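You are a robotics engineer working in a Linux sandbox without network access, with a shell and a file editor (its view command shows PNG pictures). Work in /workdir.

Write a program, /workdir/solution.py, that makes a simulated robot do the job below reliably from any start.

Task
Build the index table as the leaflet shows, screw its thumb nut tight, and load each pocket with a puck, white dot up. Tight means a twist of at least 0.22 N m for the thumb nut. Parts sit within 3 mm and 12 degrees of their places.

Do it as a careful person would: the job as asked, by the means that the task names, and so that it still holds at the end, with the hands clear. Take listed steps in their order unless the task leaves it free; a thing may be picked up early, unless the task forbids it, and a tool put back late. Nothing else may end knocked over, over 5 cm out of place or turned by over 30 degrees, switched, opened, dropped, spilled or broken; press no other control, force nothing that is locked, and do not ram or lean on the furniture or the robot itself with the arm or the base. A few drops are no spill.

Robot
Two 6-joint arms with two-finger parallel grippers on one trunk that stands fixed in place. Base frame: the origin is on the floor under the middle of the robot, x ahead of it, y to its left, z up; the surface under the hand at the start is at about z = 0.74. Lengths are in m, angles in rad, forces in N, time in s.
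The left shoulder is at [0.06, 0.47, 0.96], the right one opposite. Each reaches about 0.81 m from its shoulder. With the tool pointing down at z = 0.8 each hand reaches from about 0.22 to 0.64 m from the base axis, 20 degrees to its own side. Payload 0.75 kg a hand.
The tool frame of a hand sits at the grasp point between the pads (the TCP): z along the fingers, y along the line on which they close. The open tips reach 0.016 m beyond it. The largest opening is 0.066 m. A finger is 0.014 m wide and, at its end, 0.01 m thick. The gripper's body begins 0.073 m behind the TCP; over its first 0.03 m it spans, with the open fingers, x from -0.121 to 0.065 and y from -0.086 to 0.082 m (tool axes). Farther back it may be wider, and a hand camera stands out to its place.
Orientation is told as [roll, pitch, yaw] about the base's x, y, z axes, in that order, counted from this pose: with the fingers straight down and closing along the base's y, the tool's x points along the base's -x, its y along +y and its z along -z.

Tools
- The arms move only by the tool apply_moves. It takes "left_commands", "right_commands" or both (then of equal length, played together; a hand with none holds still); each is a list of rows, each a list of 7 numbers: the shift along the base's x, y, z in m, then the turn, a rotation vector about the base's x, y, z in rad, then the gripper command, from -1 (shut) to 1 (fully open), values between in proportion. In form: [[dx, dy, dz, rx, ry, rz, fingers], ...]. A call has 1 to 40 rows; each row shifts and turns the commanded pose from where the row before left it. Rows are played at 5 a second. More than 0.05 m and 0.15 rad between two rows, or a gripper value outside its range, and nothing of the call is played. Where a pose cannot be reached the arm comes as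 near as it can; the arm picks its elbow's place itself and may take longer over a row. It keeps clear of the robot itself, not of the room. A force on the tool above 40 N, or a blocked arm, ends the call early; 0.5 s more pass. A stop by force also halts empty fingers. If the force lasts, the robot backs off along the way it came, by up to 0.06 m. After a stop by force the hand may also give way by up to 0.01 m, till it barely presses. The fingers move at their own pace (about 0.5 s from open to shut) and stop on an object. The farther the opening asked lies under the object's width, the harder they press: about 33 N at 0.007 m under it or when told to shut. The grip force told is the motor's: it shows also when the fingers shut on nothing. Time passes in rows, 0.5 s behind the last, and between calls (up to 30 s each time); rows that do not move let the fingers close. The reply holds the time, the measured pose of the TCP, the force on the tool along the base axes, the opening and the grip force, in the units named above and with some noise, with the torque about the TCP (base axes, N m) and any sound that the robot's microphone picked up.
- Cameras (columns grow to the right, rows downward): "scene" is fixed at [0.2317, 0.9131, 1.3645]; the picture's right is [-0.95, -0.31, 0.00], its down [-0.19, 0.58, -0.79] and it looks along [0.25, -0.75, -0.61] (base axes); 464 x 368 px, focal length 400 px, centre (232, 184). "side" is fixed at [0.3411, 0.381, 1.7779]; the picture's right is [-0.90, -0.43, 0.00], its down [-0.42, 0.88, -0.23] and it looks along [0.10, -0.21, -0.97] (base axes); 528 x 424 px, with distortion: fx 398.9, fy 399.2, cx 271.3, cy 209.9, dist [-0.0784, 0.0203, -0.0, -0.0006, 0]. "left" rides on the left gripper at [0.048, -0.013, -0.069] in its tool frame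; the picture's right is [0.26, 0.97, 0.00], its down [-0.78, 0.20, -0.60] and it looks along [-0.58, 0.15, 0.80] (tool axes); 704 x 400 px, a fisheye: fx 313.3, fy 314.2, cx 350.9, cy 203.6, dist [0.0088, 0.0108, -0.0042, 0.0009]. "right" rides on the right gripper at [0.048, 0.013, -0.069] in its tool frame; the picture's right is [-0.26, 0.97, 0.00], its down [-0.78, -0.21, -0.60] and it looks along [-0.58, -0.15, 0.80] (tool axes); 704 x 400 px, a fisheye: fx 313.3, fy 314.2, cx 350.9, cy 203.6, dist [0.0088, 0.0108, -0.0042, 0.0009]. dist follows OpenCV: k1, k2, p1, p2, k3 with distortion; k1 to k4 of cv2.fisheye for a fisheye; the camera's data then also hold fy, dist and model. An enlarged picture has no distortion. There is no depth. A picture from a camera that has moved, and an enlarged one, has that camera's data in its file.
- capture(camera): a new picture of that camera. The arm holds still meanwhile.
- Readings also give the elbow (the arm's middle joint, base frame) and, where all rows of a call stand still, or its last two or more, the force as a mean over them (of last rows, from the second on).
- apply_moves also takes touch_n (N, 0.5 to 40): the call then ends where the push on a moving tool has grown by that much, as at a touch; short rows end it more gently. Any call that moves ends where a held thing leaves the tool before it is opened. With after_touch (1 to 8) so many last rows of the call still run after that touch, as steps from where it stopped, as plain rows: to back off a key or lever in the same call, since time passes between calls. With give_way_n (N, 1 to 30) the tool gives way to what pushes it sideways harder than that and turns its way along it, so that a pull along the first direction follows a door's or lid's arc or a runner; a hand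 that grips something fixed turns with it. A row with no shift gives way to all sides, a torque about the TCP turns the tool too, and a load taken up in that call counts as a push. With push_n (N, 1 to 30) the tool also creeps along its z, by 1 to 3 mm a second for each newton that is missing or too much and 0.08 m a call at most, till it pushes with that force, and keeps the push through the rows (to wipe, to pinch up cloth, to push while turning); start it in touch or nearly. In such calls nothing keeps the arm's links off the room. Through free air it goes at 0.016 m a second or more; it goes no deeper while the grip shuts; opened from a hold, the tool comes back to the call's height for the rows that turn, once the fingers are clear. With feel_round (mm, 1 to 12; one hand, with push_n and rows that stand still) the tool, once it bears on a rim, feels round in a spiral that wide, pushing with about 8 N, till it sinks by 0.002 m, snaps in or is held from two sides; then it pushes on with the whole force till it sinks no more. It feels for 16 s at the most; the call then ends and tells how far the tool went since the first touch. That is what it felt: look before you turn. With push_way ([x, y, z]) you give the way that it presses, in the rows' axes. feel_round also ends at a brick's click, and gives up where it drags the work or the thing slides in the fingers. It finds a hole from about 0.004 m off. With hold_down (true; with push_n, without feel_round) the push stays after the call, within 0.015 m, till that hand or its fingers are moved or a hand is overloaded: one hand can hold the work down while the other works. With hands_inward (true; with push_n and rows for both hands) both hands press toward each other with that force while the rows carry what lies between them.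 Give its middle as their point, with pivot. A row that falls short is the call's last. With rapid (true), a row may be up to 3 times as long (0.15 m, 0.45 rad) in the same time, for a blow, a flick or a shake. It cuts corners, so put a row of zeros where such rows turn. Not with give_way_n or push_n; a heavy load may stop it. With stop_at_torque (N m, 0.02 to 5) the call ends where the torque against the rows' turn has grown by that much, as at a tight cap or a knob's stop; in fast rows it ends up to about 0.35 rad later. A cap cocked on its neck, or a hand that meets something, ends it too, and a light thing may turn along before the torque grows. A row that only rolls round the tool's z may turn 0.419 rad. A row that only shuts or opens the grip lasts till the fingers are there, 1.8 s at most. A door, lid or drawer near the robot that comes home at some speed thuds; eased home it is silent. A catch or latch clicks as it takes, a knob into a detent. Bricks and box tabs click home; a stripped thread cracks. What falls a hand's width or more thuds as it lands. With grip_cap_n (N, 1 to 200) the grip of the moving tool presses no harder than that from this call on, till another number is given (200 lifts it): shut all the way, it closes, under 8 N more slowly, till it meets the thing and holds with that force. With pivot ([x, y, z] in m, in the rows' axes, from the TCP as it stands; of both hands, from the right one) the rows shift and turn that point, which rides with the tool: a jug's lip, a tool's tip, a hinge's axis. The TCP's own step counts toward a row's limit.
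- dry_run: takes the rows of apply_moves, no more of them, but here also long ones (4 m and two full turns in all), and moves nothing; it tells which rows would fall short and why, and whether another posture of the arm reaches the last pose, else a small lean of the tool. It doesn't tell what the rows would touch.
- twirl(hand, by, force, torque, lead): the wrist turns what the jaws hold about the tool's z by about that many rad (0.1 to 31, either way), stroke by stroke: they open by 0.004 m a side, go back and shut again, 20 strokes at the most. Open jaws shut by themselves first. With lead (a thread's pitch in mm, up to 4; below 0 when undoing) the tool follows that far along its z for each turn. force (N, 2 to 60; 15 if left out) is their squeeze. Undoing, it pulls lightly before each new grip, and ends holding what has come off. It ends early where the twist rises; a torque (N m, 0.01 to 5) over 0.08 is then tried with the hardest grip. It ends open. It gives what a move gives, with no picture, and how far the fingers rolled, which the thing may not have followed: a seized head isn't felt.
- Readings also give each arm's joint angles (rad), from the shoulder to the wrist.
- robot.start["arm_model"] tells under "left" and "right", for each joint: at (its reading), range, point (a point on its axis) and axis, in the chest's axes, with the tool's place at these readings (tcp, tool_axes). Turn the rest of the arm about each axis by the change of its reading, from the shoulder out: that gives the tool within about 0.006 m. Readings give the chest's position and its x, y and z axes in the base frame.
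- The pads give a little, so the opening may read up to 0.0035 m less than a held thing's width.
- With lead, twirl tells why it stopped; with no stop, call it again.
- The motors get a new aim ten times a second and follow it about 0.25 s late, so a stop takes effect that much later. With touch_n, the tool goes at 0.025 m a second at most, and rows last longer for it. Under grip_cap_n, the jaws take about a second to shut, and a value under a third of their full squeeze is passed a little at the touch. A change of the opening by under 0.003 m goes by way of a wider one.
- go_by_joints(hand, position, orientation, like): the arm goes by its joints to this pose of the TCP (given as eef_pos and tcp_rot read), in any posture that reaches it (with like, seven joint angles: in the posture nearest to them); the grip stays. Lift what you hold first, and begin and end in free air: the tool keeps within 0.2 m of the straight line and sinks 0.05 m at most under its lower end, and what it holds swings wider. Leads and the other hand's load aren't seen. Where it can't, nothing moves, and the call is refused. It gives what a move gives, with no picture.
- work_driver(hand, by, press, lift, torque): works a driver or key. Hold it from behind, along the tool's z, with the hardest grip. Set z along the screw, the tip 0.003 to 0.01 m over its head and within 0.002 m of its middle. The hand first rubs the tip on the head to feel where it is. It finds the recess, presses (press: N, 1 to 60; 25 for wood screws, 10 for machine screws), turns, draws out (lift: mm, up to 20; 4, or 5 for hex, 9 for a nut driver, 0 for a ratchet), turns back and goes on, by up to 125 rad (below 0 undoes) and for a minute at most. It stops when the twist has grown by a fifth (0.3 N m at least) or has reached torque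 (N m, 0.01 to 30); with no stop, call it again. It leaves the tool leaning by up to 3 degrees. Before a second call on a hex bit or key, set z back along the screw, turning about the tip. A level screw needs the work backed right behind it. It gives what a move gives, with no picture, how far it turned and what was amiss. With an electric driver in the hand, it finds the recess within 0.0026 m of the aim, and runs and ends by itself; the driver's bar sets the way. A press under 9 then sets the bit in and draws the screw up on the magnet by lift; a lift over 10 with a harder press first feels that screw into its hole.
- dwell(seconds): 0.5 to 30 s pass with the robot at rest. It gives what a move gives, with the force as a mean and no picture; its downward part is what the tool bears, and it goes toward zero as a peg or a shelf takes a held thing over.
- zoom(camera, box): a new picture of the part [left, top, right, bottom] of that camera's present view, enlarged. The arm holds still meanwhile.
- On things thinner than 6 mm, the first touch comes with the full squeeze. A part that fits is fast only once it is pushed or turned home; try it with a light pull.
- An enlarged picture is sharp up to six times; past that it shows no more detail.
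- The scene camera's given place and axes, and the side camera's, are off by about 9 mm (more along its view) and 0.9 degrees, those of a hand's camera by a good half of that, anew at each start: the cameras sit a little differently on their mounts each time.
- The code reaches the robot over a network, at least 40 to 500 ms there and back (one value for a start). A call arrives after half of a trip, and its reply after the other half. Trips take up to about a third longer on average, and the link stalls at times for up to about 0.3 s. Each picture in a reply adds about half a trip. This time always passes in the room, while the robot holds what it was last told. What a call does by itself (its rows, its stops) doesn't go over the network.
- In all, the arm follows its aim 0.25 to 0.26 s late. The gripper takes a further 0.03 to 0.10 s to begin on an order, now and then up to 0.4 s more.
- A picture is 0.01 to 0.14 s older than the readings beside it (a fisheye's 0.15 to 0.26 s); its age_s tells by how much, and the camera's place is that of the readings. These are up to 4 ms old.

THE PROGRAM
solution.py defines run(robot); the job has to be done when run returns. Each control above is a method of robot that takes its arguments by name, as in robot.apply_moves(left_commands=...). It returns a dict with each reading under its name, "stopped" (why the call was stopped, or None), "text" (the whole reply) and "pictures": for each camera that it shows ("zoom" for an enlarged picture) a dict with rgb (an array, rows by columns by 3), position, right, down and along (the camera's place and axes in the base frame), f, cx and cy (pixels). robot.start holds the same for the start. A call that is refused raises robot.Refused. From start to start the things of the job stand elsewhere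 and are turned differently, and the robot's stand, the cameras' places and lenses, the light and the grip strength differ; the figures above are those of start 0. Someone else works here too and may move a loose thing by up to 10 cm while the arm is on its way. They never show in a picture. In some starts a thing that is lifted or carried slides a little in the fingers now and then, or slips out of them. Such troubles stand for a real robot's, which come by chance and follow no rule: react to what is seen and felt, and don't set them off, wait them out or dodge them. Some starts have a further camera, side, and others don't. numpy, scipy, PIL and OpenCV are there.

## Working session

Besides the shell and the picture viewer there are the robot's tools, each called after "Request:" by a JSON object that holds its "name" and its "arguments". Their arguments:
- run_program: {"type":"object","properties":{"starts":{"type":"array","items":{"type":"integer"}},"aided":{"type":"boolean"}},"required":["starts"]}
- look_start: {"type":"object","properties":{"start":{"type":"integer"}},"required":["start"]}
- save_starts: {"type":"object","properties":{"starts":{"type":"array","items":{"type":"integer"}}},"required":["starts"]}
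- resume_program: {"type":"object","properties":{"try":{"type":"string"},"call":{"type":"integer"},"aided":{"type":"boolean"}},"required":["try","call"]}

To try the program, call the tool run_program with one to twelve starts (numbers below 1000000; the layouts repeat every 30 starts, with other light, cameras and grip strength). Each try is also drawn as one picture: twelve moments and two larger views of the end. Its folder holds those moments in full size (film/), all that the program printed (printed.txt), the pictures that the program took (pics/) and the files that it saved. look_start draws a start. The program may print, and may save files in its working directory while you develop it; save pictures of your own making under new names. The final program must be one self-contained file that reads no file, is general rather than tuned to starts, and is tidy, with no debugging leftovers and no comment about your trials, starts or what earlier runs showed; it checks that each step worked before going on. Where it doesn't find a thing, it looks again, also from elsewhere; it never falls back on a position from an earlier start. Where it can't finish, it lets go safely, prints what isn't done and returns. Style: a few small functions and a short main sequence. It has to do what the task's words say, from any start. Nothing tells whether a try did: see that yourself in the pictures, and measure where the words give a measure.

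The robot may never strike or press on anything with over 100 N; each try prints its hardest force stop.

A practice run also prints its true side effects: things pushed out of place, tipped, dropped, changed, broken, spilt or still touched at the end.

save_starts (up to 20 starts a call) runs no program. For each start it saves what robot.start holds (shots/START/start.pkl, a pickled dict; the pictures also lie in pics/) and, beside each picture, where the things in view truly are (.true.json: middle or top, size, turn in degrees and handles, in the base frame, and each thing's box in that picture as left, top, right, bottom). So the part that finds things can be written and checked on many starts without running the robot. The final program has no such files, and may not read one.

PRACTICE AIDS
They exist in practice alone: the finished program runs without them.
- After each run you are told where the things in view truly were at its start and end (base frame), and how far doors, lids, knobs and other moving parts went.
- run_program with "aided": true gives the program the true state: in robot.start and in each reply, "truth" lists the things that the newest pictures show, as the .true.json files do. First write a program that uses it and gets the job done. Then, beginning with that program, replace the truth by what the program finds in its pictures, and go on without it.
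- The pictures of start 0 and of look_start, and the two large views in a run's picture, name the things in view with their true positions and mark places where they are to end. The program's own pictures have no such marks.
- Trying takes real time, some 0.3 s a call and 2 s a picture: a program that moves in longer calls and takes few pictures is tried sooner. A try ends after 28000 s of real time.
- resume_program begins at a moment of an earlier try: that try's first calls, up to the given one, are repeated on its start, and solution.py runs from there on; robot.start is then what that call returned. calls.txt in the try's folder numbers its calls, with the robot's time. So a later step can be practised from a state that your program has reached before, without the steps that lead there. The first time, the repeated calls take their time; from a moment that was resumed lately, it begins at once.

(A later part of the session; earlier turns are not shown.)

View /tmp/a0.png

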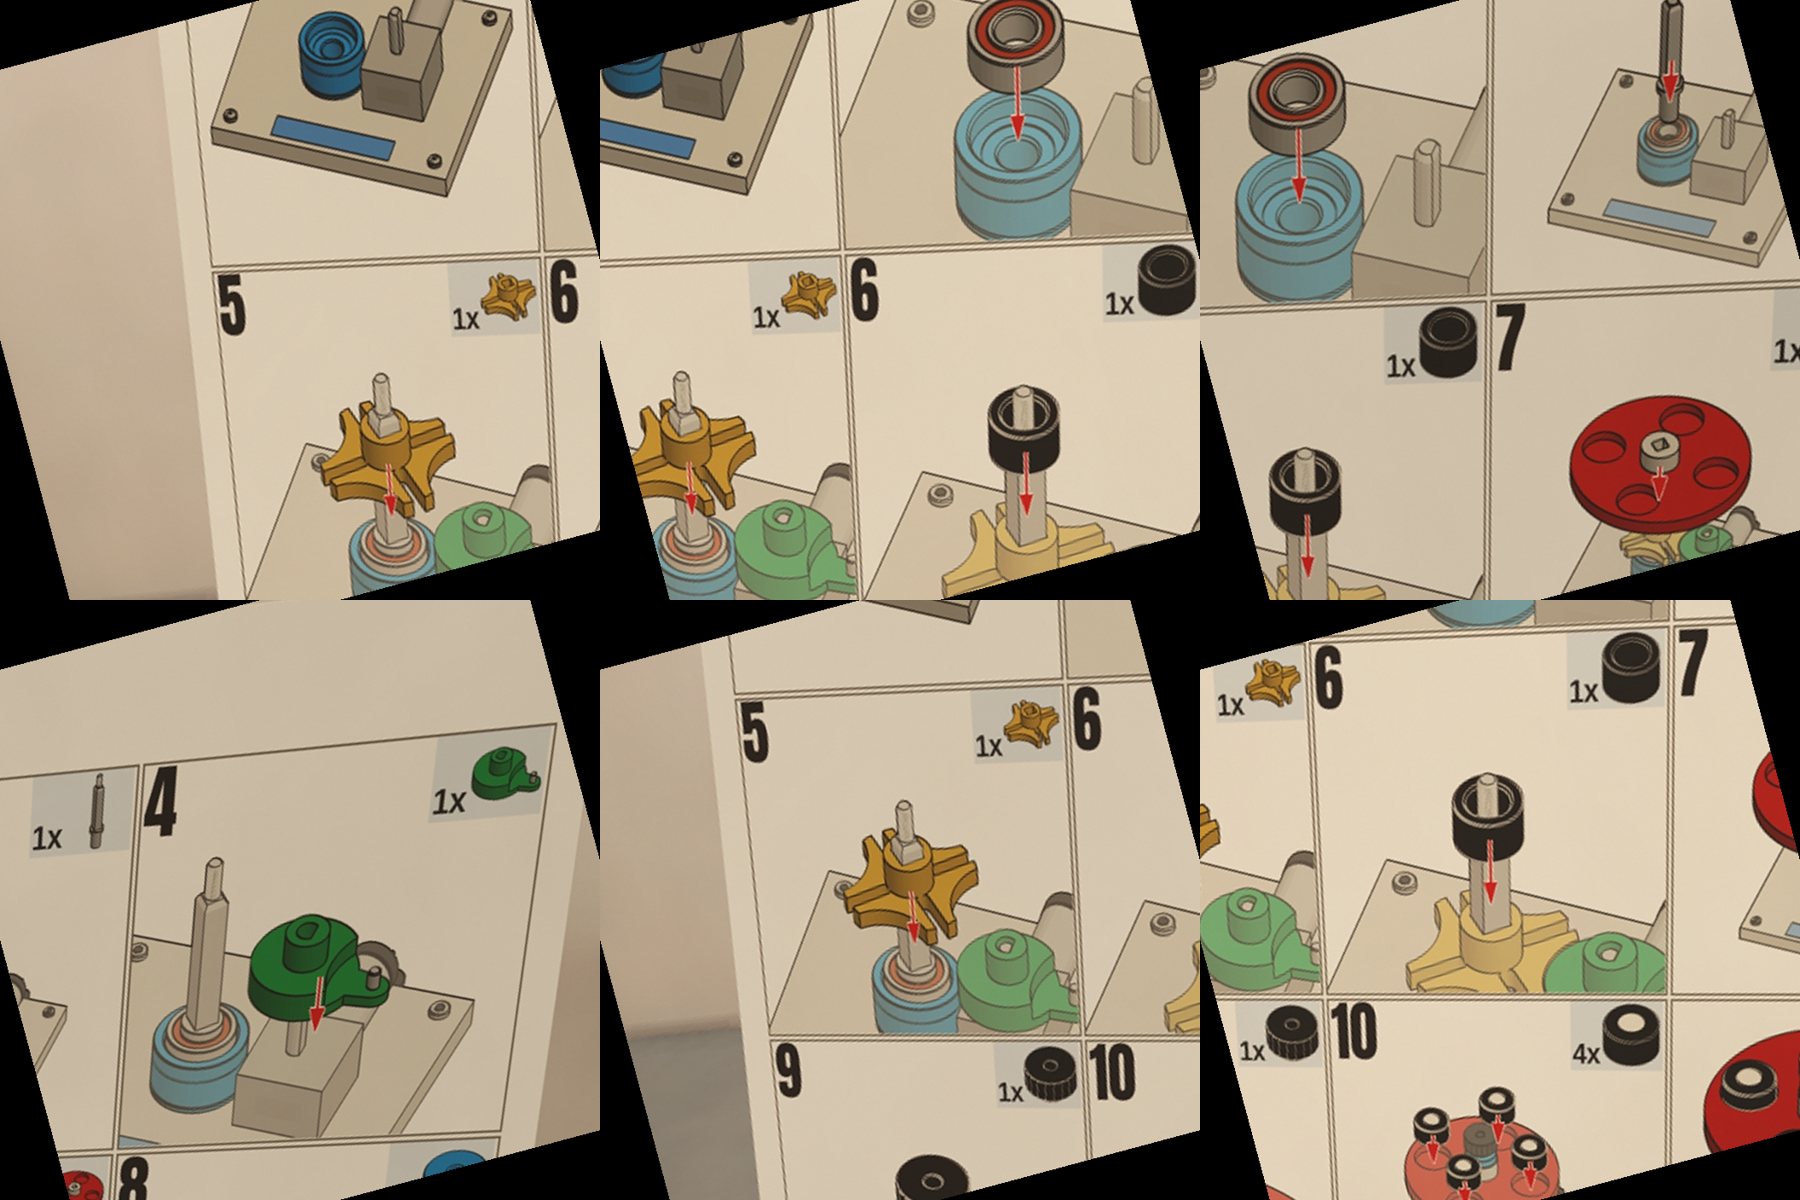

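View /tmp/a1.png

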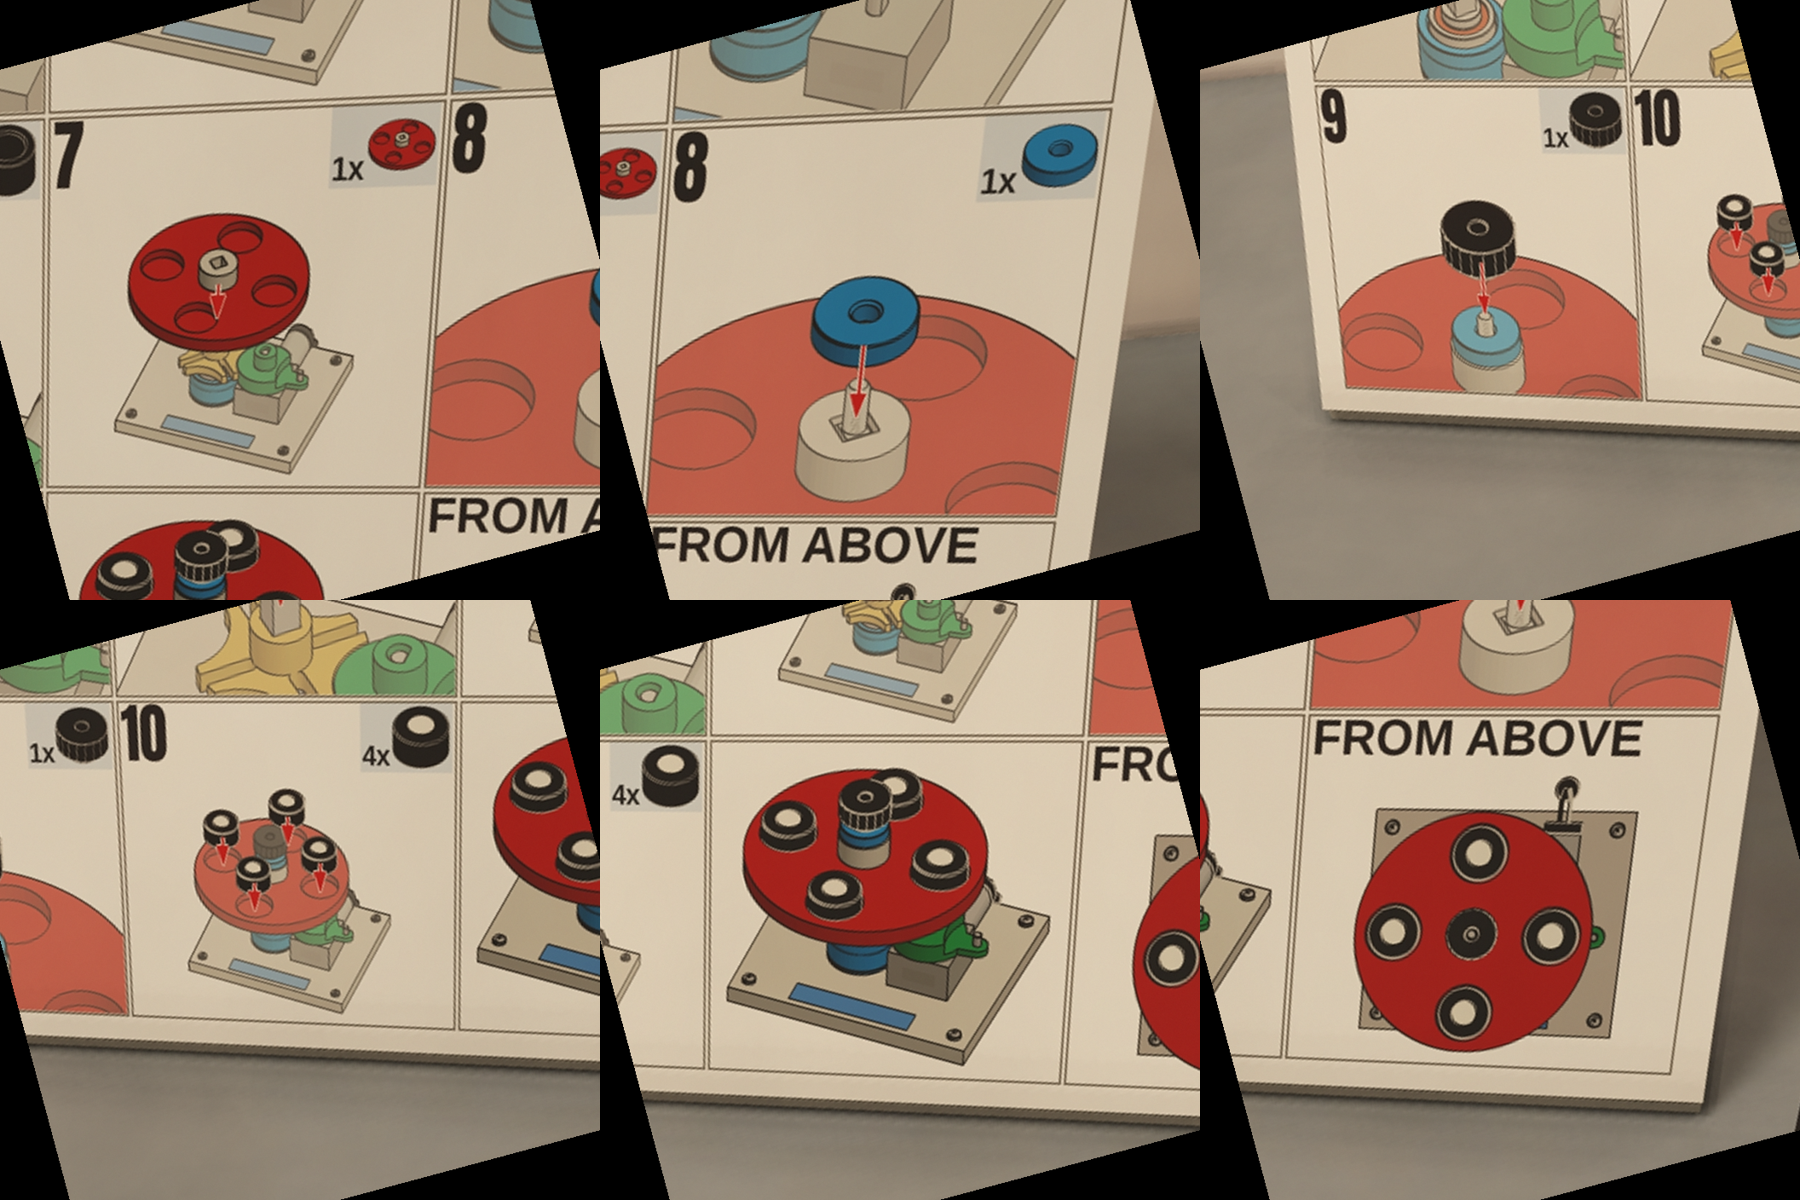

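```bash
cd /workdir; cat > /tmp/lay.py <<'E'
import pickle, json, numpy as np, glob
import cv2
W=np.full((4*330,5*380,3),255,np.uint8)
col={'ball bearing':(0,100,255),'spindle':(120,120,120),'geneva cross':(0,200,220),'drive crank':(0,160,0),'spacer sleeve':(255,0,255),'index disc':(0,0,255),'clamp washer':(255,120,0),'work puck':(0,0,0),'thumb nut':(130,0,80),'peg board':(180,180,180)}
rng={}
for s in range(20):
    th={}
    for f in glob.glob(f'shots/{s}/pics/*.true.json'):
        for t in json.load(open(f))['things']:
            th[(t['name'],tuple(t['centre']))]=t
    d=pickle.load(open(f'shots/{s}/start.pkl','rb'))
    ox,oy=380*(s%5),330*(s//5)
    P=lambda x,y:(int(ox+190-y*280),int(oy+300-x*280))
    for sy in(.47,-.47):
        cv2.circle(W,P(.06,sy),3,(0,0,0),-1)
        cv2.ellipse(W,P(.06,sy),(int(.70*280),)*2,0,270 if sy>0 else 180,360 if sy>0 else 270,(200,200,200),1)
    for t in th.values():
        c=t['centre'];cv2.circle(W,P(*c[:2]),int(t['size'][1]/2*280),col.get(t['name'],(0,0,0)),2)
        rng.setdefault(t['name'],[]).append(c+[np.hypot(c[0]-.06,c[1]-.47),np.hypot(c[0]-.06,c[1]+.47),t['tilt']]+t['size'])
    cv2.putText(W,str(s),(ox+5,oy+20),0,.6,(0,0,0))
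    print(s,len(th),list(d['pictures']),d['left_eef_pos'],d['right_eef_pos'],d['chest position'],np.round(d['pictures']['scene']['position'],2), min(t['foot_top_z'][0] for t in th.values()))
np.set_printoptions(precision=3,suppress=True,linewidth=150)
for k,v in rng.items():
    v=np.array(v);print(k,len(v),'\n',v.min(0),'\n',v.max(0), np.minimum(v[:,3],v[:,4]).max())
cv2.imwrite('/tmp/a.png',W)
E
python3 /tmp/lay.py
```

```text
0 13 ['scene', 'right', 'left', 'side'] [0.3063, 0.1778, 1.0924] [0.3416, -0.0851, 0.9738] [-0.0001, 0.0, 0.9601] [0.23 0.91 1.36] 0.74
1 13 ['scene', 'right', 'left', 'side'] [0.3398, 0.0973, 1.0203] [0.3883, -0.279, 1.0161] [-0.0001, 0.0, 0.9601] [0.51 0.75 1.5 ] 0.74
2 13 ['scene', 'right', 'left', 'side'] [0.2672, 0.1126, 1.0732] [0.331, -0.1229, 1.0498] [0.0, -0.0001, 0.9601] [ 0.19 -0.68  1.36] 0.74
3 13 ['scene', 'right', 'left', 'side'] [0.3596, 0.2141, 1.0557] [0.3426, -0.0835, 1.0358] [-0.0, 0.0001, 0.96] [0.32 0.94 1.43] 0.74
4 14 ['scene', 'right', 'left', 'side'] [0.4538, 0.3387, 1.0189] [0.3509, -0.0181, 1.0012] [0.0, -0.0, 0.9601] [-0.09 -0.15  1.66] 0.74
5 13 ['scene', 'right', 'left', 'side'] [0.3902, 0.1473, 0.9745] [0.3835, -0.1614, 0.9741] [-0.0001, 0.0001, 0.9599] [0.8  0.65 1.57] 0.739
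6 13 ['scene', 'right', 'left', 'side'] [0.3987, 0.4193, 1.0442] [0.3508, -0.0141, 0.972] [-0.0001, -0.0, 0.9599] [0.72 1.06 1.38] 0.74
7 13 ['scene', 'right', 'left', 'side'] [0.3514, 0.2838, 1.0424] [0.3411, -0.0871, 1.0242] [0.0001, -0.0001, 0.9599] [ 0.72 -0.65  1.43] 0.738
8 13 ['scene', 'right', 'left', 'side'] [0.3286, 0.1313, 0.9963] [0.315, -0.1598, 1.0591] [-0.0, -0.0001, 0.96] [0.28 0.8  1.46] 0.74
9 13 ['scene', 'right', 'left', 'side'] [0.3615, 0.3308, 1.0339] [0.3484, -0.0488, 1.0239] [-0.0001, -0.0001, 0.9599] [0.   1.15 1.82] 0.739
10 13 ['scene', 'right', 'left', 'side'] [0.3441, 0.238, 1.0765] [0.2779, -0.0775, 1.0464] [0.0002, -0.0, 0.9601] [0.26 0.86 1.46] 0.74
11 13 ['scene', 'right', 'left', 'side'] [0.3477, 0.2322, 1.0334] [0.34, -0.0905, 0.9741] [0.0001, 0.0, 0.9602] [0.11 0.93 1.49] 0.74
12 13 ['scene', 'right', 'left', 'side'] [0.2685, 0.1102, 1.0759] [0.3414, -0.0853, 1.0043] [-0.0001, 0.0001, 0.9599] [-0.05  0.88  1.42] 0.74
13 13 ['scene', 'right', 'left', 'side'] [0.3432, 0.3869, 1.0164] [0.3502, -0.0191, 0.9726] [0.0001, -0.0001, 0.9597] [-0.35 -0.39  1.86] 0.74
14 13 ['scene', 'right', 'left', 'side'] [0.3062, 0.1788, 1.0605] [0.3356, -0.108, 0.974] [-0.0, -0.0, 0.96] [0.07 0.86 1.49] 0.738
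15 13 ['scene', 'right', 'left', 'side'] [0.3716, 0.1906, 1.0055] [0.3902, -0.1443, 0.9738] [0.0001, -0.0001, 0.9599] [ 0.72 -0.57  1.42] 0.74
16 13 ['scene', 'right', 'left', 'side'] [0.3251, 0.1393, 1.0467] [0.358, -0.2149, 1.0232] [-0.0001, 0.0001, 0.9601] [0.1  1.03 1.74] 0.74
17 13 ['scene', 'right', 'left', 'side'] [0.3219, 0.1468, 1.0531] [0.3051, -0.1785, 1.0625] [-0.0001, -0.0001, 0.96] [0.22 0.62 1.45] 0.74
18 13 ['scene', 'right', 'left', 'side'] [0.283, 0.0614, 1.0442] [0.3428, -0.238, 1.0303] [-0.0001, -0.0001, 0.9599] [0.75 0.65 1.63] 0.74
19 13 ['scene', 'right', 'left', 'side'] [0.3492, 0.2303, 1.0332] [0.2773, -0.0815, 1.0628] [0.0001, -0.0, 0.96] [-0.14  1.44  1.72] 0.74
ball bearing 20 
 [ 0.277 -0.296  0.745  0.405  0.508  0.     0.035  0.035  0.011] 
 [ 0.63   0.309  0.757  0.902  0.929 29.     0.035  0.035  0.011] 0.68963178581037
spindle 20 
 [ 0.463 -0.325  0.803  0.64   0.455  0.     0.021  0.02   0.111] 
 [0.649 0.018 0.803 0.917 0.733 0.    0.021 0.02  0.111] 0.7095864993078714
geneva cross 20 
 [ 0.3   -0.282  0.751  0.382  0.361  0.     0.07   0.07   0.022] 
 [0.626 0.204 0.752 0.813 0.744 2.    0.07  0.07  0.022] 0.7274647757795563
drive crank 20 
 [ 0.287 -0.331  0.753  0.485  0.404  0.     0.068  0.051  0.027] 
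 [0.659 0.095 0.753 0.933 0.776 0.    0.068 0.051 0.027] 0.6758912634440544
spacer sleeve 20 
 [ 0.245 -0.265  0.748  0.343  0.355  0.     0.028  0.028  0.016] 
 [0.617 0.27  0.748 0.828 0.854 0.    0.028 0.028 0.016] 0.6293631701966679
index disc 20 
 [0.384 0.219 0.754 0.332 0.822 0.    0.167 0.167 0.028] 
 [0.581 0.629 0.754 0.554 1.216 0.    0.167 0.167 0.028] 0.5537156309876037
clamp washer 20 
 [ 0.278 -0.24   0.744  0.459  0.345  0.     0.034  0.034  0.008] 
 [ 0.689  0.144  0.76   0.926  0.696 16.     0.034  0.034  0.008] 0.6810293679423818
work puck 80 
 [ 0.263 -0.234  0.749  0.22   0.347  0.     0.038  0.037  0.019] 
 [0.669 0.542 0.749 0.808 1.072 0.    0.038 0.037 0.019] 0.6811791247535408
thumb nut 20 
 [ 0.269 -0.314  0.75   0.316  0.375  0.     0.036  0.036  0.02 ] 
 [0.604 0.282 0.75  0.924 0.794 0.    0.036 0.036 0.02 ] 0.6915670611010909
peg board 20 
 [ 0.461 -0.257  0.754  0.595  0.495  0.     0.2    0.07   0.028] 
 [0.635 0.075 0.754 0.858 0.748 0.    0.2   0.07  0.028] 0.7376103307302575
leaflet 1 
 [0.777 0.196 0.873 0.768 0.979 0.    0.42  0.193 0.265] 
 [0.777 0.196 0.873 0.768 0.979 0.    0.42  0.193 0.265] 0.7675708436359474
```

View /tmp/a.png

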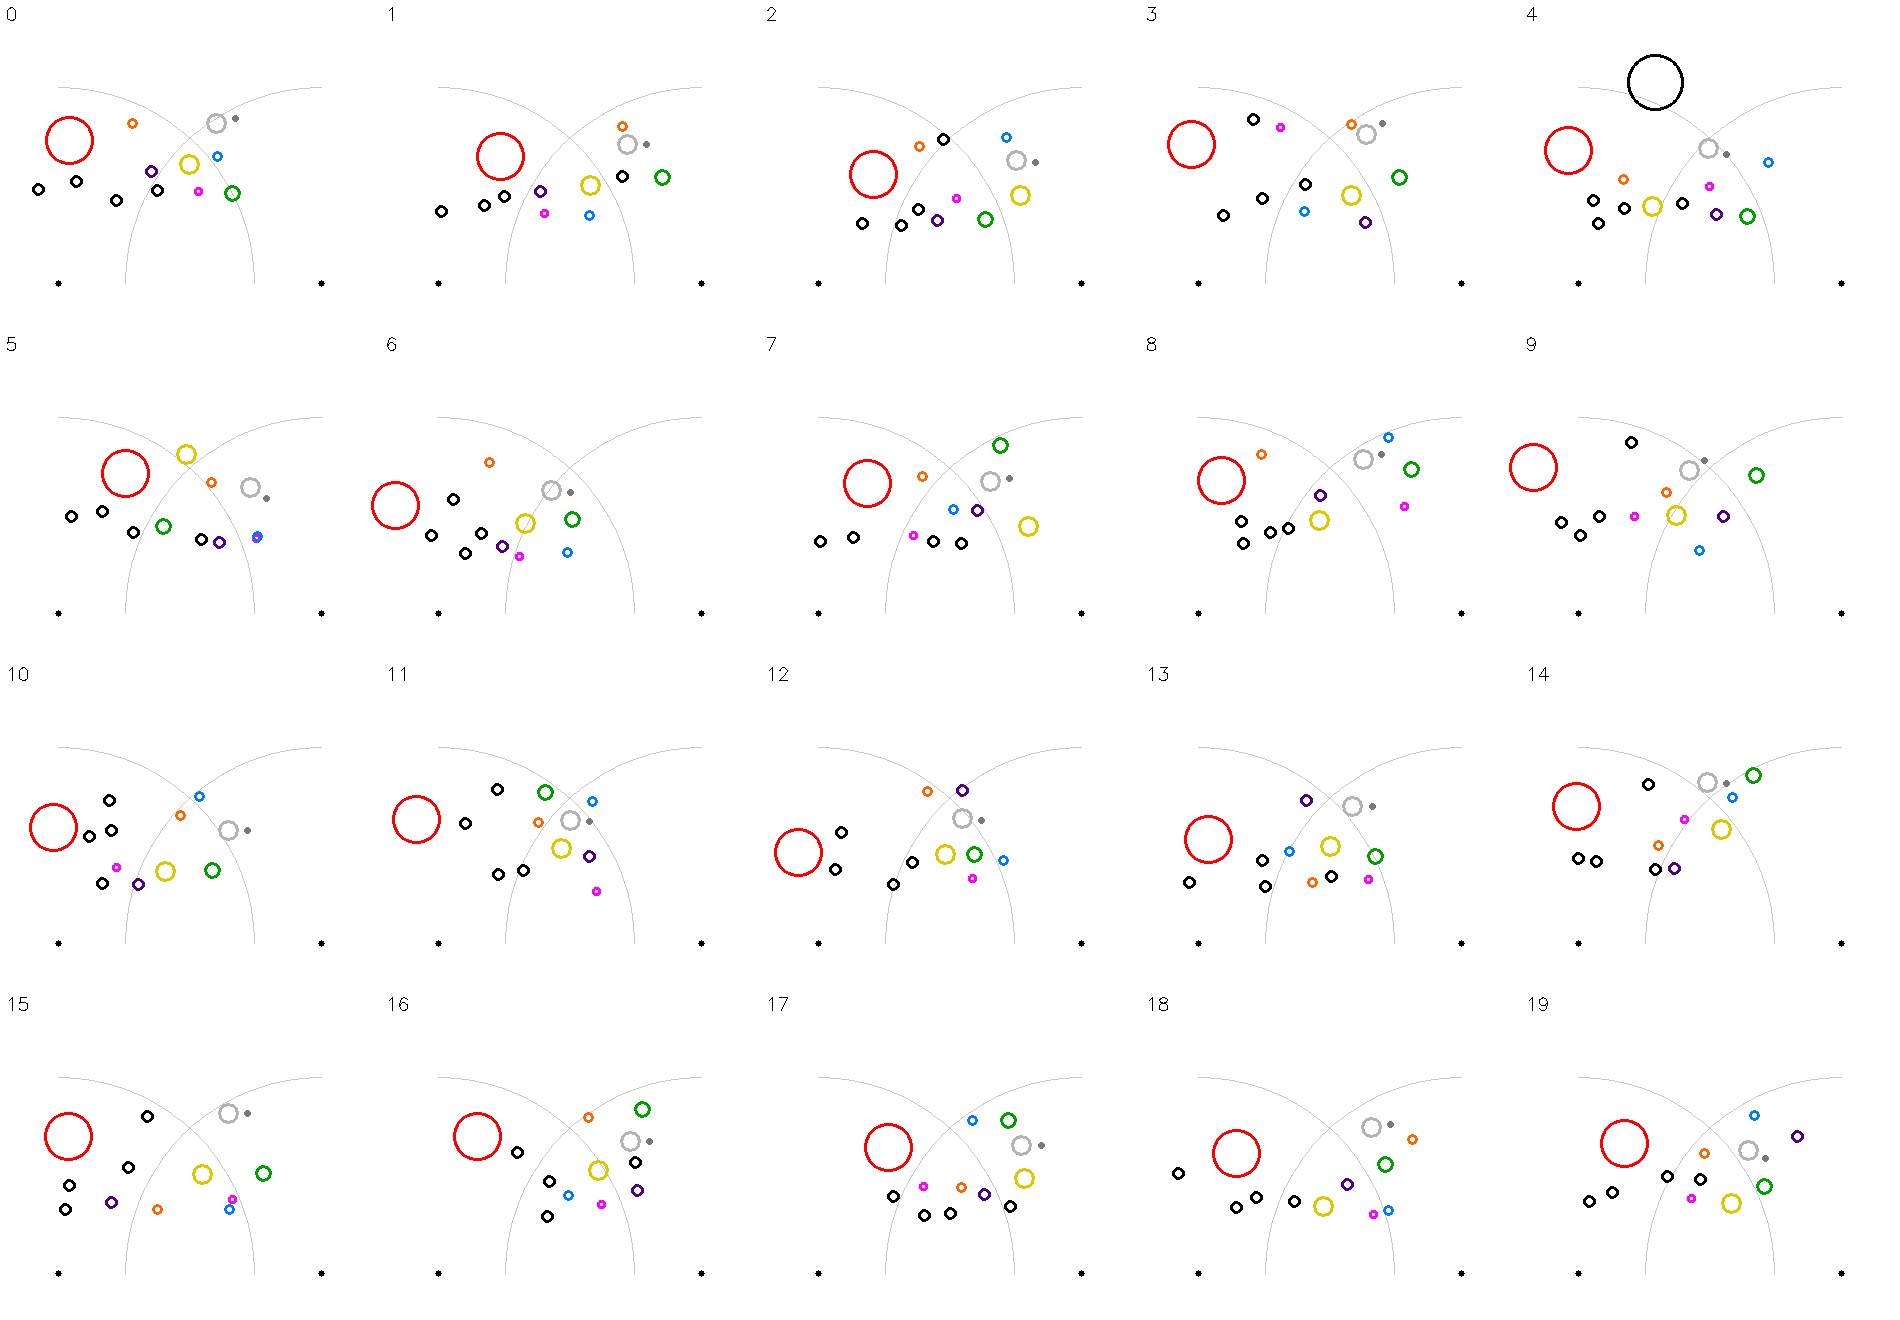

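```bash
cd /workdir; cat > solution.py <<'E'
import numpy as np, time, os, sys
def run(robot):
    print(os.getcwd(), os.listdir('.'), sys.version)
    def show(tag,r,t0):
        print(tag,'t',r['time_s'],'real %.2f'%(time.time()-t0),r['left_eef_pos'],r['left_tcp_rot'],r['left_contact_force'],r['left_finger_gap'],r['stopped'],list(r.get('pictures',{})))
    def mv(rows,**k):
        t0=time.time(); r=robot.apply_moves(left_commands=rows,**k); show(str(np.round(np.sum(rows,0)[:6],4)),r,t0); return r
    r=mv([[0,0,0,0,0,0,1]]); print(r['text']); print(r.keys())
    r=mv([[0.02,0,-0.02,0,0,0,1]]*9); print(r['text'])
    for i in range(2): mv([[0,0,0,0,0,0,1]])
    for ax in range(3):
        for s in (1,1,1,1,-1,-1,-1,-1,-1,-1):
            d=[0]*6+[1]; d[ax]=0.001*s
            mv([d])
    t0=time.time(); r=robot.dwell(seconds=1); show('dwell',r,t0)
    t0=time.time(); r=robot.capture(camera='left'); show('cap',r,t0); print(r['text'])
    t0=time.time(); r=robot.zoom(camera='left',box=[250,50,450,250]); show('zoom',r,t0); print({k:v for k,v in r['pictures']['zoom'].items() if k!='rgb'})
    r=robot.dry_run(left_commands=[[0.3,0,0,0,0,0,1]]); print(r)
    t0=time.time(); r=robot.go_by_joints(hand='left',position=[.5,.25,.9],orientation=[0,0,-0.5]); show('gbj',r,t0); print(r['text'])
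    mv([[0,0,0,0,0,0,1]])
    mv([[0,0,0,0,0,0,-1]])
    mv([[0,0,0,0,0,0,0]])
E
```

```text
(no output)
```

Request:
{"name": "run_program", "arguments": {"starts": [0], "aided": true}}

```text
start 0: the program crashed; ended at 37 s after 36 calls; force stops 0; side effects: none; picture: runs/004_start0/film.png
truly, at the start (base frame, m): ball bearing middle [0.63, 0.207, 0.757], turned 118.0 degrees; spindle middle [0.649, -0.161, 0.803], turned -74.0 degrees; geneva cross middle [0.483, 0.003, 0.751], turned -153.0 degrees; drive crank middle [0.382, -0.15, 0.753], turned -48.0 degrees; spacer sleeve middle [0.388, -0.03, 0.748], turned -159.0 degrees; index disc middle [0.568, 0.432, 0.754], turned -8.0 degrees; clamp washer middle [0.512, -0.097, 0.744], turned -175.0 degrees; work puck middle [0.395, 0.541, 0.749], turned -167.0 degrees; work puck middle [0.423, 0.407, 0.749], turned -80.0 degrees; work puck middle [0.357, 0.261, 0.749], turned 29.0 degrees; work puck middle [0.39, 0.115, 0.749], turned -15.0 degrees; thumb nut middle [0.46, 0.138, 0.75], turned -76.0 degrees; peg board middle [0.63, -0.096, 0.754], turned -74.0 degrees
truly, at the end (base frame, m): ball bearing middle [0.63, 0.207, 0.757], turned 118.0 degrees; spindle middle [0.649, -0.161, 0.803], turned -74.0 degrees; geneva cross middle [0.483, 0.003, 0.751], turned -153.0 degrees; drive crank middle [0.382, -0.15, 0.753], turned -48.0 degrees; spacer sleeve middle [0.388, -0.03, 0.748], turned -159.0 degrees; index disc middle [0.568, 0.432, 0.754], turned -8.0 degrees; clamp washer middle [0.512, -0.097, 0.744], turned -175.0 degrees; work puck middle [0.395, 0.541, 0.749], turned -167.0 degrees; work puck middle [0.423, 0.407, 0.749], turned -80.0 degrees; work puck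 middle [0.357, 0.261, 0.749], turned 29.0 degrees; work puck middle [0.39, 0.115, 0.749], turned -15.0 degrees; thumb nut middle [0.46, 0.138, 0.75], turned -76.0 degrees; peg board middle [0.63, -0.096, 0.754], turned -74.0 degrees; leaflet middle [0.866, 0.22, 0.873], turned -100.0 degrees
0659 None []
[ 0.    -0.001  0.     0.     0.     0.   ] t 24.0 real 0.94 [0.4809, 0.1815, 0.9038] [0.023, 0.032, -0.002] [-3.3, 3.7, -2.1] 0.0659 None []
[ 0.    -0.001  0.     0.     0.     0.   ] t 24.9 real 0.53 [0.4818, 0.1807, 0.9057] [0.021, 0.028, -0.002] [-4.4, 3.6, -1.4] 0.0659 None []
[0.    0.    0.001 0.    0.    0.   ] t 25.9 real 0.54 [0.481, 0.1802, 0.9058] [0.023, 0.028, -0.002] [-4.5, 3.0, -2.2] 0.0659 None []
[0.    0.    0.001 0.    0.    0.   ] t 27.0 real 0.73 [0.4817, 0.1798, 0.9072] [0.021, 0.028, -0.002] [-4.5, 2.7, -1.7] 0.0659 None []
[0.    0.    0.001 0.    0.    0.   ] t 27.9 real 0.54 [0.4816, 0.1797, 0.9074] [0.021, 0.028, -0.002] [-3.1, 3.4, -2.0] 0.0659 None []
[0.    0.    0.001 0.    0.    0.   ] t 28.9 real 0.52 [0.4814, 0.1801, 0.9079] [0.023, 0.03, -0.002] [-4.1, 3.1, -2.5] 0.0659 None []
[ 0.     0.    -0.001  0.     0.     0.   ] t 29.8 real 0.91 [0.4815, 0.18, 0.9081] [0.023, 0.028, -0.002] [-1.9, 1.6, -1.7] 0.0659 None []
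[ 0.     0.    -0.001  0.     0.     0.   ] t 30.8 real 0.57 [0.4817, 0.1798, 0.9082] [0.021, 0.028, -0.002] [-1.6, 0.3, -0.8] 0.0659 None []
[ 0.     0.    -0.001  0.     0.     0.   ] t 31.7 real 0.52 [0.482, 0.1796, 0.9082] [0.021, 0.026, -0.002] [-0.9, 1.9, 0.2] 0.0659 None []
[ 0.     0.    -0.001  0.     0.     0.   ] t 32.7 real 0.50 [0.4826, 0.1786, 0.9084] [0.017, 0.023, -0.002] [0.9, -0.8, 0.1] 0.0659 None []
[ 0.     0.    -0.001  0.     0.     0.   ] t 33.6 real 0.54 [0.4826, 0.1785, 0.9084] [0.017, 0.021, -0.002] [-0.1, 0.1, -0.1] 0.0659 None []
[ 0.     0.    -0.001  0.     0.     0.   ] t 34.6 real 0.51 [0.4831, 0.1781, 0.908] [0.016, 0.019, -0.004] [2.2, -0.5, 1.4] 0.0659 None []
dwell t 36.3 real 1.41 [0.483, 0.1781, 0.9079] [0.016, 0.019, -0.004] [0.9, -0.2, 1.7] 0.0659 None []
Traceback (most recent call last):
  File "solution.py", line 16, in run
    t0=time.time(); r=robot.capture(camera='left'); show('cap',r,t0); print(r['text'])
                                                    ~~~~^^^^^^^^^^^^
  File "solution.py", line 5, in show
    print(tag,'t',r['time_s'],'real %.2f'%(time.time()-t0),r['left_eef_pos'],r['left_tcp_rot'],r['left_contact_force'],r['left_finger_gap'],r['stopped'],list(r.get('pictures',{})))
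                  ~^^^^^^^^^^
KeyError: 'time_s'
```

```bash
cd /workdir; d=$(ls -d runs/* | tail -1); cat $d/printed.txt; ls $d/pics
```

```text
/workdir/runs/004_start0 ['.link', 'solution.py', 'printed.txt', 'pics'] 3.13.15 (main, Aug  5 2026, 12:25:43) [GCC 15.3.0]
[0 0 0 0 0 0] t 0.9 real 0.60 [0.3064, 0.1779, 1.0924] [0.016, 0.012, -0.002] [-0.4, 1.0, -1.3] 0.0659 None []
time_s: 0.9
left_eef_pos: [0.3064, 0.1779, 1.0924]
left_tcp_rot: [0.016, 0.012, -0.002]
left_contact_force: [-0.4, 1.0, -1.3]
left_mean force: [0.13, 0.55, -0.12]
left_wrist_torque: [-0.1, 0.02, 0.0]
left_finger_gap: 0.0659
left_grip_force: 0.1
left_joint angles: [0.871, 0.099, 0.0, 1.339, 0.0, 1.724, 0.867]
left_elbow: [0.1178, 0.4005, 1.2537]
right_eef_pos: [0.3413, -0.0849, 0.9738]
right_tcp_rot: [-0.017, 0.014, 0.003]
right_contact_force: [-1.2, -0.9, -0.1]
right_mean force: [-0.8, -0.33, -0.25]
right_wrist_torque: [-0.02, -0.06, -0.05]
right_finger_gap: 0.0662
right_grip_force: 0.2
right_joint angles: [0.939, 0.445, 0.0, 1.23, 0.002, 1.487, 0.934]
right_elbow: [0.1678, -0.3216, 1.2037]
left joints allow a turn about the tool's z of: [3.84, -2.094]
chest position: [-0.0001, 0.0, 0.9601]
chest axes: [[1.0, 0.0, 0.0], [0.0, 1.0, 0.0], [0.0, 0.0, 1.0]]
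dict_keys(['stopped', 'text', 'time_s', 'left_eef_pos', 'left_tcp_rot', 'left_contact_force', 'left_mean force', 'left_wrist_torque', 'left_finger_gap', 'left_grip_force', 'left_joint angles', 'left_elbow', 'right_eef_pos', 'right_tcp_rot', 'right_contact_force', 'right_mean force', 'right_wrist_torque', 'right_finger_gap', 'right_grip_force', 'right_joint angles', 'right_elbow', "left joints allow a turn about the tool's z of", 'chest position', 'chest axes', 'truth', 'pictures'])
[ 0.18  0.   -0.18  0.    0.    0.  ] t 3.5 real 1.36 [0.4807, 0.1808, 0.9111] [0.017, 0.024, 0.0] [-6.3, 5.1, -1.7] 0.0659 None []
time_s: 3.5
left_eef_pos: [0.4807, 0.1808, 0.9111]
left_tcp_rot: [0.017, 0.024, 0.0]
left_contact_force: [-6.3, 5.1, -1.7]
left_wrist_torque: [0.0, 0.14, 0.06]
left_finger_gap: 0.0659
left_grip_force: 0.0
left_joint angles: [0.602, 0.618, 0.0, 1.152, -0.002, 1.401, 0.602]
left_elbow: [0.2429, 0.3426, 1.1719]
right_eef_pos: [0.3414, -0.0849, 0.9738]
right_tcp_rot: [-0.017, 0.014, 0.003]
right_contact_force: [0.4, -1.0, -0.3]
right_wrist_torque: [-0.01, -0.02, -0.07]
right_finger_gap: 0.0662
right_grip_force: 0.0
right_joint angles: [0.939, 0.445, 0.0, 1.23, 0.002, 1.487, 0.934]
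right_elbow: [0.1678, -0.3216, 1.2037]
left joints allow a turn about the tool's z of: [3.665, -2.443]
chest position: [-0.0001, 0.0, 0.9601]
chest axes: [[1.0, 0.0, 0.0], [0.0, 1.0, 0.0], [0.0, 0.0, 1.0]]
[0 0 0 0 0 0] t 4.5 real 0.53 [0.4815, 0.1803, 0.9104] [0.017, 0.023, 0.0] [-8.5, 4.0, -0.4] 0.0659 None []
[0 0 0 0 0 0] t 5.4 real 0.52 [0.4816, 0.1802, 0.9104] [0.017, 0.023, 0.0] [-6.8, 5.5, -0.7] 0.0659 None []
[0.001 0.    0.    0.    0.    0.   ] t 6.4 real 1.05 [0.4818, 0.1801, 0.9104] [0.017, 0.023, 0.0] [-6.2, 4.1, -0.1] 0.0659 None []
[0.001 0.    0.    0.    0.    0.   ] t 7.3 real 0.57 [0.4828, 0.1796, 0.9105] [0.016, 0.021, 0.0] [-7.8, 5.8, -0.9] 0.0659 None []
[0.001 0.    0.    0.    0.    0.   ] t 8.3 real 0.55 [0.4841, 0.1789, 0.9111] [0.016, 0.019, -0.001] [-7.6, 4.8, 0.1] 0.0659 None []
[0.001 0.    0.    0.    0.    0.   ] t 9.2 real 0.54 [0.4848, 0.1783, 0.9106] [0.016, 0.019, -0.001] [-7.9, 4.6, -0.3] 0.0659 None []
[-0.001  0.     0.     0.     0.     0.   ] t 10.4 real 0.60 [0.4849, 0.1783, 0.9107] [0.016, 0.019, -0.001] [-7.1, 4.3, -0.2] 0.0659 None []
[-0.001  0.     0.     0.     0.     0.   ] t 11.3 real 0.54 [0.4851, 0.1783, 0.9107] [0.014, 0.019, -0.001] [-2.2, 0.8, 1.4] 0.0659 None []
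[-0.001  0.     0.     0.     0.     0.   ] t 12.4 real 0.93 [0.4849, 0.1784, 0.9097] [0.014, 0.018, -0.002] [4.0, -2.8, 1.3] 0.0659 None []
[-0.001  0.     0.     0.     0.     0.   ] t 13.3 real 0.62 [0.4848, 0.1785, 0.9095] [0.014, 0.018, -0.002] [3.3, -2.7, 2.3] 0.0659 None []
[-0.001  0.     0.     0.     0.     0.   ] t 14.3 real 0.59 [0.4842, 0.1789, 0.9081] [0.016, 0.021, -0.002] [4.7, -3.3, 1.9] 0.0659 None []
[-0.001  0.     0.     0.     0.     0.   ] t 15.3 real 0.55 [0.4832, 0.1798, 0.9063] [0.019, 0.024, -0.002] [5.7, -3.3, 0.6] 0.0659 None []
[0.    0.001 0.    0.    0.    0.   ] t 16.3 real 0.57 [0.4822, 0.1803, 0.9043] [0.021, 0.026, -0.002] [7.1, -4.0, 1.1] 0.0659 None []
[0.    0.001 0.    0.    0.    0.   ] t 17.3 real 0.54 [0.482, 0.1805, 0.9039] [0.021, 0.026, -0.002] [7.8, -4.6, 0.1] 0.0659 None []
[0.    0.001 0.    0.    0.    0.   ] t 18.2 real 1.03 [0.4809, 0.1813, 0.9022] [0.022, 0.03, -0.001] [7.3, -5.0, -0.6] 0.0659 None []
[0.    0.001 0.    0.    0.    0.   ] t 19.2 real 0.54 [0.4806, 0.1815, 0.9014] [0.023, 0.032, -0.002] [8.8, -5.4, -0.7] 0.0659 None []
[ 0.    -0.001  0.     0.     0.     0.   ] t 20.2 real 0.51 [0.4806, 0.1815, 0.9015] [0.023, 0.032, -0.002] [3.1, -3.5, -1.4] 0.0659 None []
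[ 0.    -0.001  0.     0.     0.     0.   ] t 21.1 real 0.56 [0.4806, 0.1816, 0.9017] [0.023, 0.032, -0.002] [2.3, -2.4, -1.6] 0.0659 None []
[ 0.    -0.001  0.     0.     0.     0.   ] t 22.1 real 0.54 [0.4802, 0.182, 0.9019] [0.024, 0.033, -0.002] [-2.3, 2.5, -2.5] 0.0659 None []
[ 0.    -0.001  0.     0.     0.     0.   ] t 23.0 real 0.56 [0.4807, 0.1818, 0.9029] [0.023, 0.032, -0.002] [-4.1, 2.1, -2.2] 0.0659 None []
[ 0.    -0.001  0.     0.     0.     0.   ] t 24.0 real 0.94 [0.4809, 0.1815, 0.9038] [0.023, 0.032, -0.002] [-3.3, 3.7, -2.1] 0.0659 None []
[ 0.    -0.001  0.     0.     0.     0.   ] t 24.9 real 0.53 [0.4818, 0.1807, 0.9057] [0.021, 0.028, -0.002] [-4.4, 3.6, -1.4] 0.0659 None []
[0.    0.    0.001 0.    0.    0.   ] t 25.9 real 0.54 [0.481, 0.1802, 0.9058] [0.023, 0.028, -0.002] [-4.5, 3.0, -2.2] 0.0659 None []
[0.    0.    0.001 0.    0.    0.   ] t 27.0 real 0.73 [0.4817, 0.1798, 0.9072] [0.021, 0.028, -0.002] [-4.5, 2.7, -1.7] 0.0659 None []
[0.    0.    0.001 0.    0.    0.   ] t 27.9 real 0.54 [0.4816, 0.1797, 0.9074] [0.021, 0.028, -0.002] [-3.1, 3.4, -2.0] 0.0659 None []
[0.    0.    0.001 0.    0.    0.   ] t 28.9 real 0.52 [0.4814, 0.1801, 0.9079] [0.023, 0.03, -0.002] [-4.1, 3.1, -2.5] 0.0659 None []
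[ 0.     0.    -0.001  0.     0.     0.   ] t 29.8 real 0.91 [0.4815, 0.18, 0.9081] [0.023, 0.028, -0.002] [-1.9, 1.6, -1.7] 0.0659 None []
[ 0.     0.    -0.001  0.     0.     0.   ] t 30.8 real 0.57 [0.4817, 0.1798, 0.9082] [0.021, 0.028, -0.002] [-1.6, 0.3, -0.8] 0.0659 None []
[ 0.     0.    -0.001  0.     0.     0.   ] t 31.7 real 0.52 [0.482, 0.1796, 0.9082] [0.021, 0.026, -0.002] [-0.9, 1.9, 0.2] 0.0659 None []
[ 0.     0.    -0.001  0.     0.     0.   ] t 32.7 real 0.50 [0.4826, 0.1786, 0.9084] [0.017, 0.023, -0.002] [0.9, -0.8, 0.1] 0.0659 None []
[ 0.     0.    -0.001  0.     0.     0.   ] t 33.6 real 0.54 [0.4826, 0.1785, 0.9084] [0.017, 0.021, -0.002] [-0.1, 0.1, -0.1] 0.0659 None []
[ 0.     0.    -0.001  0.     0.     0.   ] t 34.6 real 0.51 [0.4831, 0.1781, 0.908] [0.016, 0.019, -0.004] [2.2, -0.5, 1.4] 0.0659 None []
dwell t 36.3 real 1.41 [0.483, 0.1781, 0.9079] [0.016, 0.019, -0.004] [0.9, -0.2, 1.7] 0.0659 None []
Traceback (most recent call last):
  File "solution.py", line 16, in run
    t0=time.time(); r=robot.capture(camera='left'); show('cap',r,t0); print(r['text'])
                                                    ~~~~^^^^^^^^^^^^
  File "solution.py", line 5, in show
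    print(tag,'t',r['time_s'],'real %.2f'%(time.time()-t0),r['left_eef_pos'],r['left_tcp_rot'],r['left_contact_force'],r['left_finger_gap'],r['stopped'],list(r.get('pictures',{})))
                  ~^^^^^^^^^^
KeyError: 'time_s'
000_left.json
000_left.png
000_right.json
000_right.png
000_scene.json
000_scene.png
000_side.json
000_side.png
042_left.json
042_left.png
```

```bash
mkdir -p /workdir/dev; cd /workdir; cat > dev/ex.py <<'E'
"""exploration helpers"""
import numpy as np, time, pickle
from scipy.spatial.transform import Rotation as Rot
np.set_printoptions(precision=4,suppress=True,linewidth=170)
R0=np.diag([-1.,1,-1])
def rv(v): return Rot.from_rotvec(v).as_matrix()
def lg(R): return Rot.from_matrix(R).as_rotvec()
def rpy(a): return Rot.from_euler('xyz',a).as_matrix()@R0
def ori(az,tilt): return rv([0,0,az])@rv([0,-tilt,0])@R0
def T(R,p):
    M=np.eye(4);M[:3,:3]=R;M[:3,3]=p;return M
CAM={'left':np.array([.048,-.013,-.069]),'right':np.array([.048,.013,-.069])}
LOG=[]
class Arm:
    def __init__(s,robot,side):
        s.robot,s.side=robot,side; s.take(robot.start); s.cp,s.cR=s.p.copy(),s.R.copy(); s.g=1
        s.sh=np.array([.06,.47 if side=='left' else -.47,.96])
    def take(s,r):
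        s.r=r; s.p=np.array(r[s.side+'_eef_pos']); s.R=rpy(r[s.side+'_tcp_rot']); s.q=np.array(r[s.side+'_joint angles']); s.f=np.array(r[s.side+'_contact_force']); s.gap=r[s.side+'_finger_gap']
    def rows(s,rows,**k):
        r=s.robot.apply_moves(**{s.side+'_commands':[list(map(float,x)) for x in rows]},**k); s.take(r)
        for x in rows: s.cp=s.cp+x[:3]; s.cR=rv(x[3:6])@s.cR
        LOG.append(dict(kind='move',side=s.side,cp=s.cp.copy(),cR=s.cR.copy(),r={k:v for k,v in r.items() if k not in('pictures',)}))
        if r['stopped']: print('STOP',r['stopped'])
        return r
    def go(s,p,R=None,g=None,step=.03,hold=0,**k):
        if R is None:R=s.cR
        if g is not None:s.g=g
        d=np.array(p)-s.cp; w=lg(R@s.cR.T); n=int(max(np.linalg.norm(d)/step,np.linalg.norm(w)/.12))+1
        return s.rows([np.r_[d/n,w/n,s.g]]*n+[np.r_[np.zeros(6),s.g]]*hold,**k)
    def az(s,p): return np.arctan2(p[1]-s.sh[1],p[0]-s.sh[0])
    def snap(s,P=None,half=.04,tag=''):
        if P is None: pic=s.robot.capture(camera=s.side)['pictures'][s.side]
        else:
            c=s.p+s.R@CAM[s.side]; sg=1 if s.side=='left' else -1
            A=np.array([[.26*sg,.97,0],[-.78,.2*sg,-.6],[-.58,.15*sg,.8]])@s.R.T
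            v=A@(np.array(P)-c); th=np.arctan2(np.hypot(v[0],v[1]),v[2]); u=v[:2]/np.hypot(v[0],v[1])*th*315+[351,204]
            h=min(half/np.linalg.norm(v)*315,199); u=np.clip(u,[h,h],[704-h,400-h])
            pic=s.robot.zoom(camera=s.side,box=[int(u[0]-h),int(u[1]-h),int(u[0]+h),int(u[1]+h)])['pictures']['zoom']
        LOG.append(dict(kind='pic',side=s.side,tag=tag,pic=pic,p=s.p,R=s.R,q=s.q,cp=s.cp.copy(),cR=s.cR.copy(),gap=s.gap))
        return pic
def dump(): pickle.dump(LOG,open('log.pkl','wb'))
E
cat > solution.py <<'E'
import sys; sys.path.insert(0,'/workdir/dev')
from ex import *
def run(robot):
    L,R=Arm(robot,'left'),Arm(robot,'right')
    tr={t['name']:np.array(t['centre']) for t in robot.start['truth']}
    tr['base']=np.array([.565,.2,.78])
    try:
      for a,names in ((L,['base','index disc','work puck','thumb nut']),(R,['spacer sleeve','drive crank','geneva cross','clamp washer','peg board','spindle'])):
        for n in names:
            P=tr[n]; az=a.az(P)
            half={'base':.12,'index disc':.11,'peg board':.12,'spindle':.08,'geneva cross':.05,'drive crank':.05}.get(n,.035)
            for daz,tilt,view,d in((0,0,.35,.2),(0,.3,.85,.19),(.7,0,.6,.18)):
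                if n in('peg board','spindle'): tilt+=.25; view+=.2; d+=.03
                if n=='base': d+=.04
                u=np.array([np.cos(az+daz),np.sin(az+daz),0])
                c=P-u*d*np.sin(view)+[0,0,d*np.cos(view)]
                Rr=ori(az+daz,tilt); p=c-Rr@CAM[a.side]
                a.go([*a.cp[:2],max(a.cp[2],.9)]); a.go([*p[:2],max(p[2],.9)],Rr); a.go(p,hold=1)
                print(n,p,a.p)
                a.snap(P,half,n)
                if n=='base': a.snap([.57,.18,.79],.06,'base2')
        a.go([*a.cp[:2],1.0]); a.go([.25,.3 if a is L else -.3,1.05],ori(0,0))
      L.snap()
      L.go(L.cp,g=0,hold=3);L.snap()
      L.go(L.cp,g=-1,hold=3);L.snap()
    finally: dump()
E
```

```text
(no output)
```

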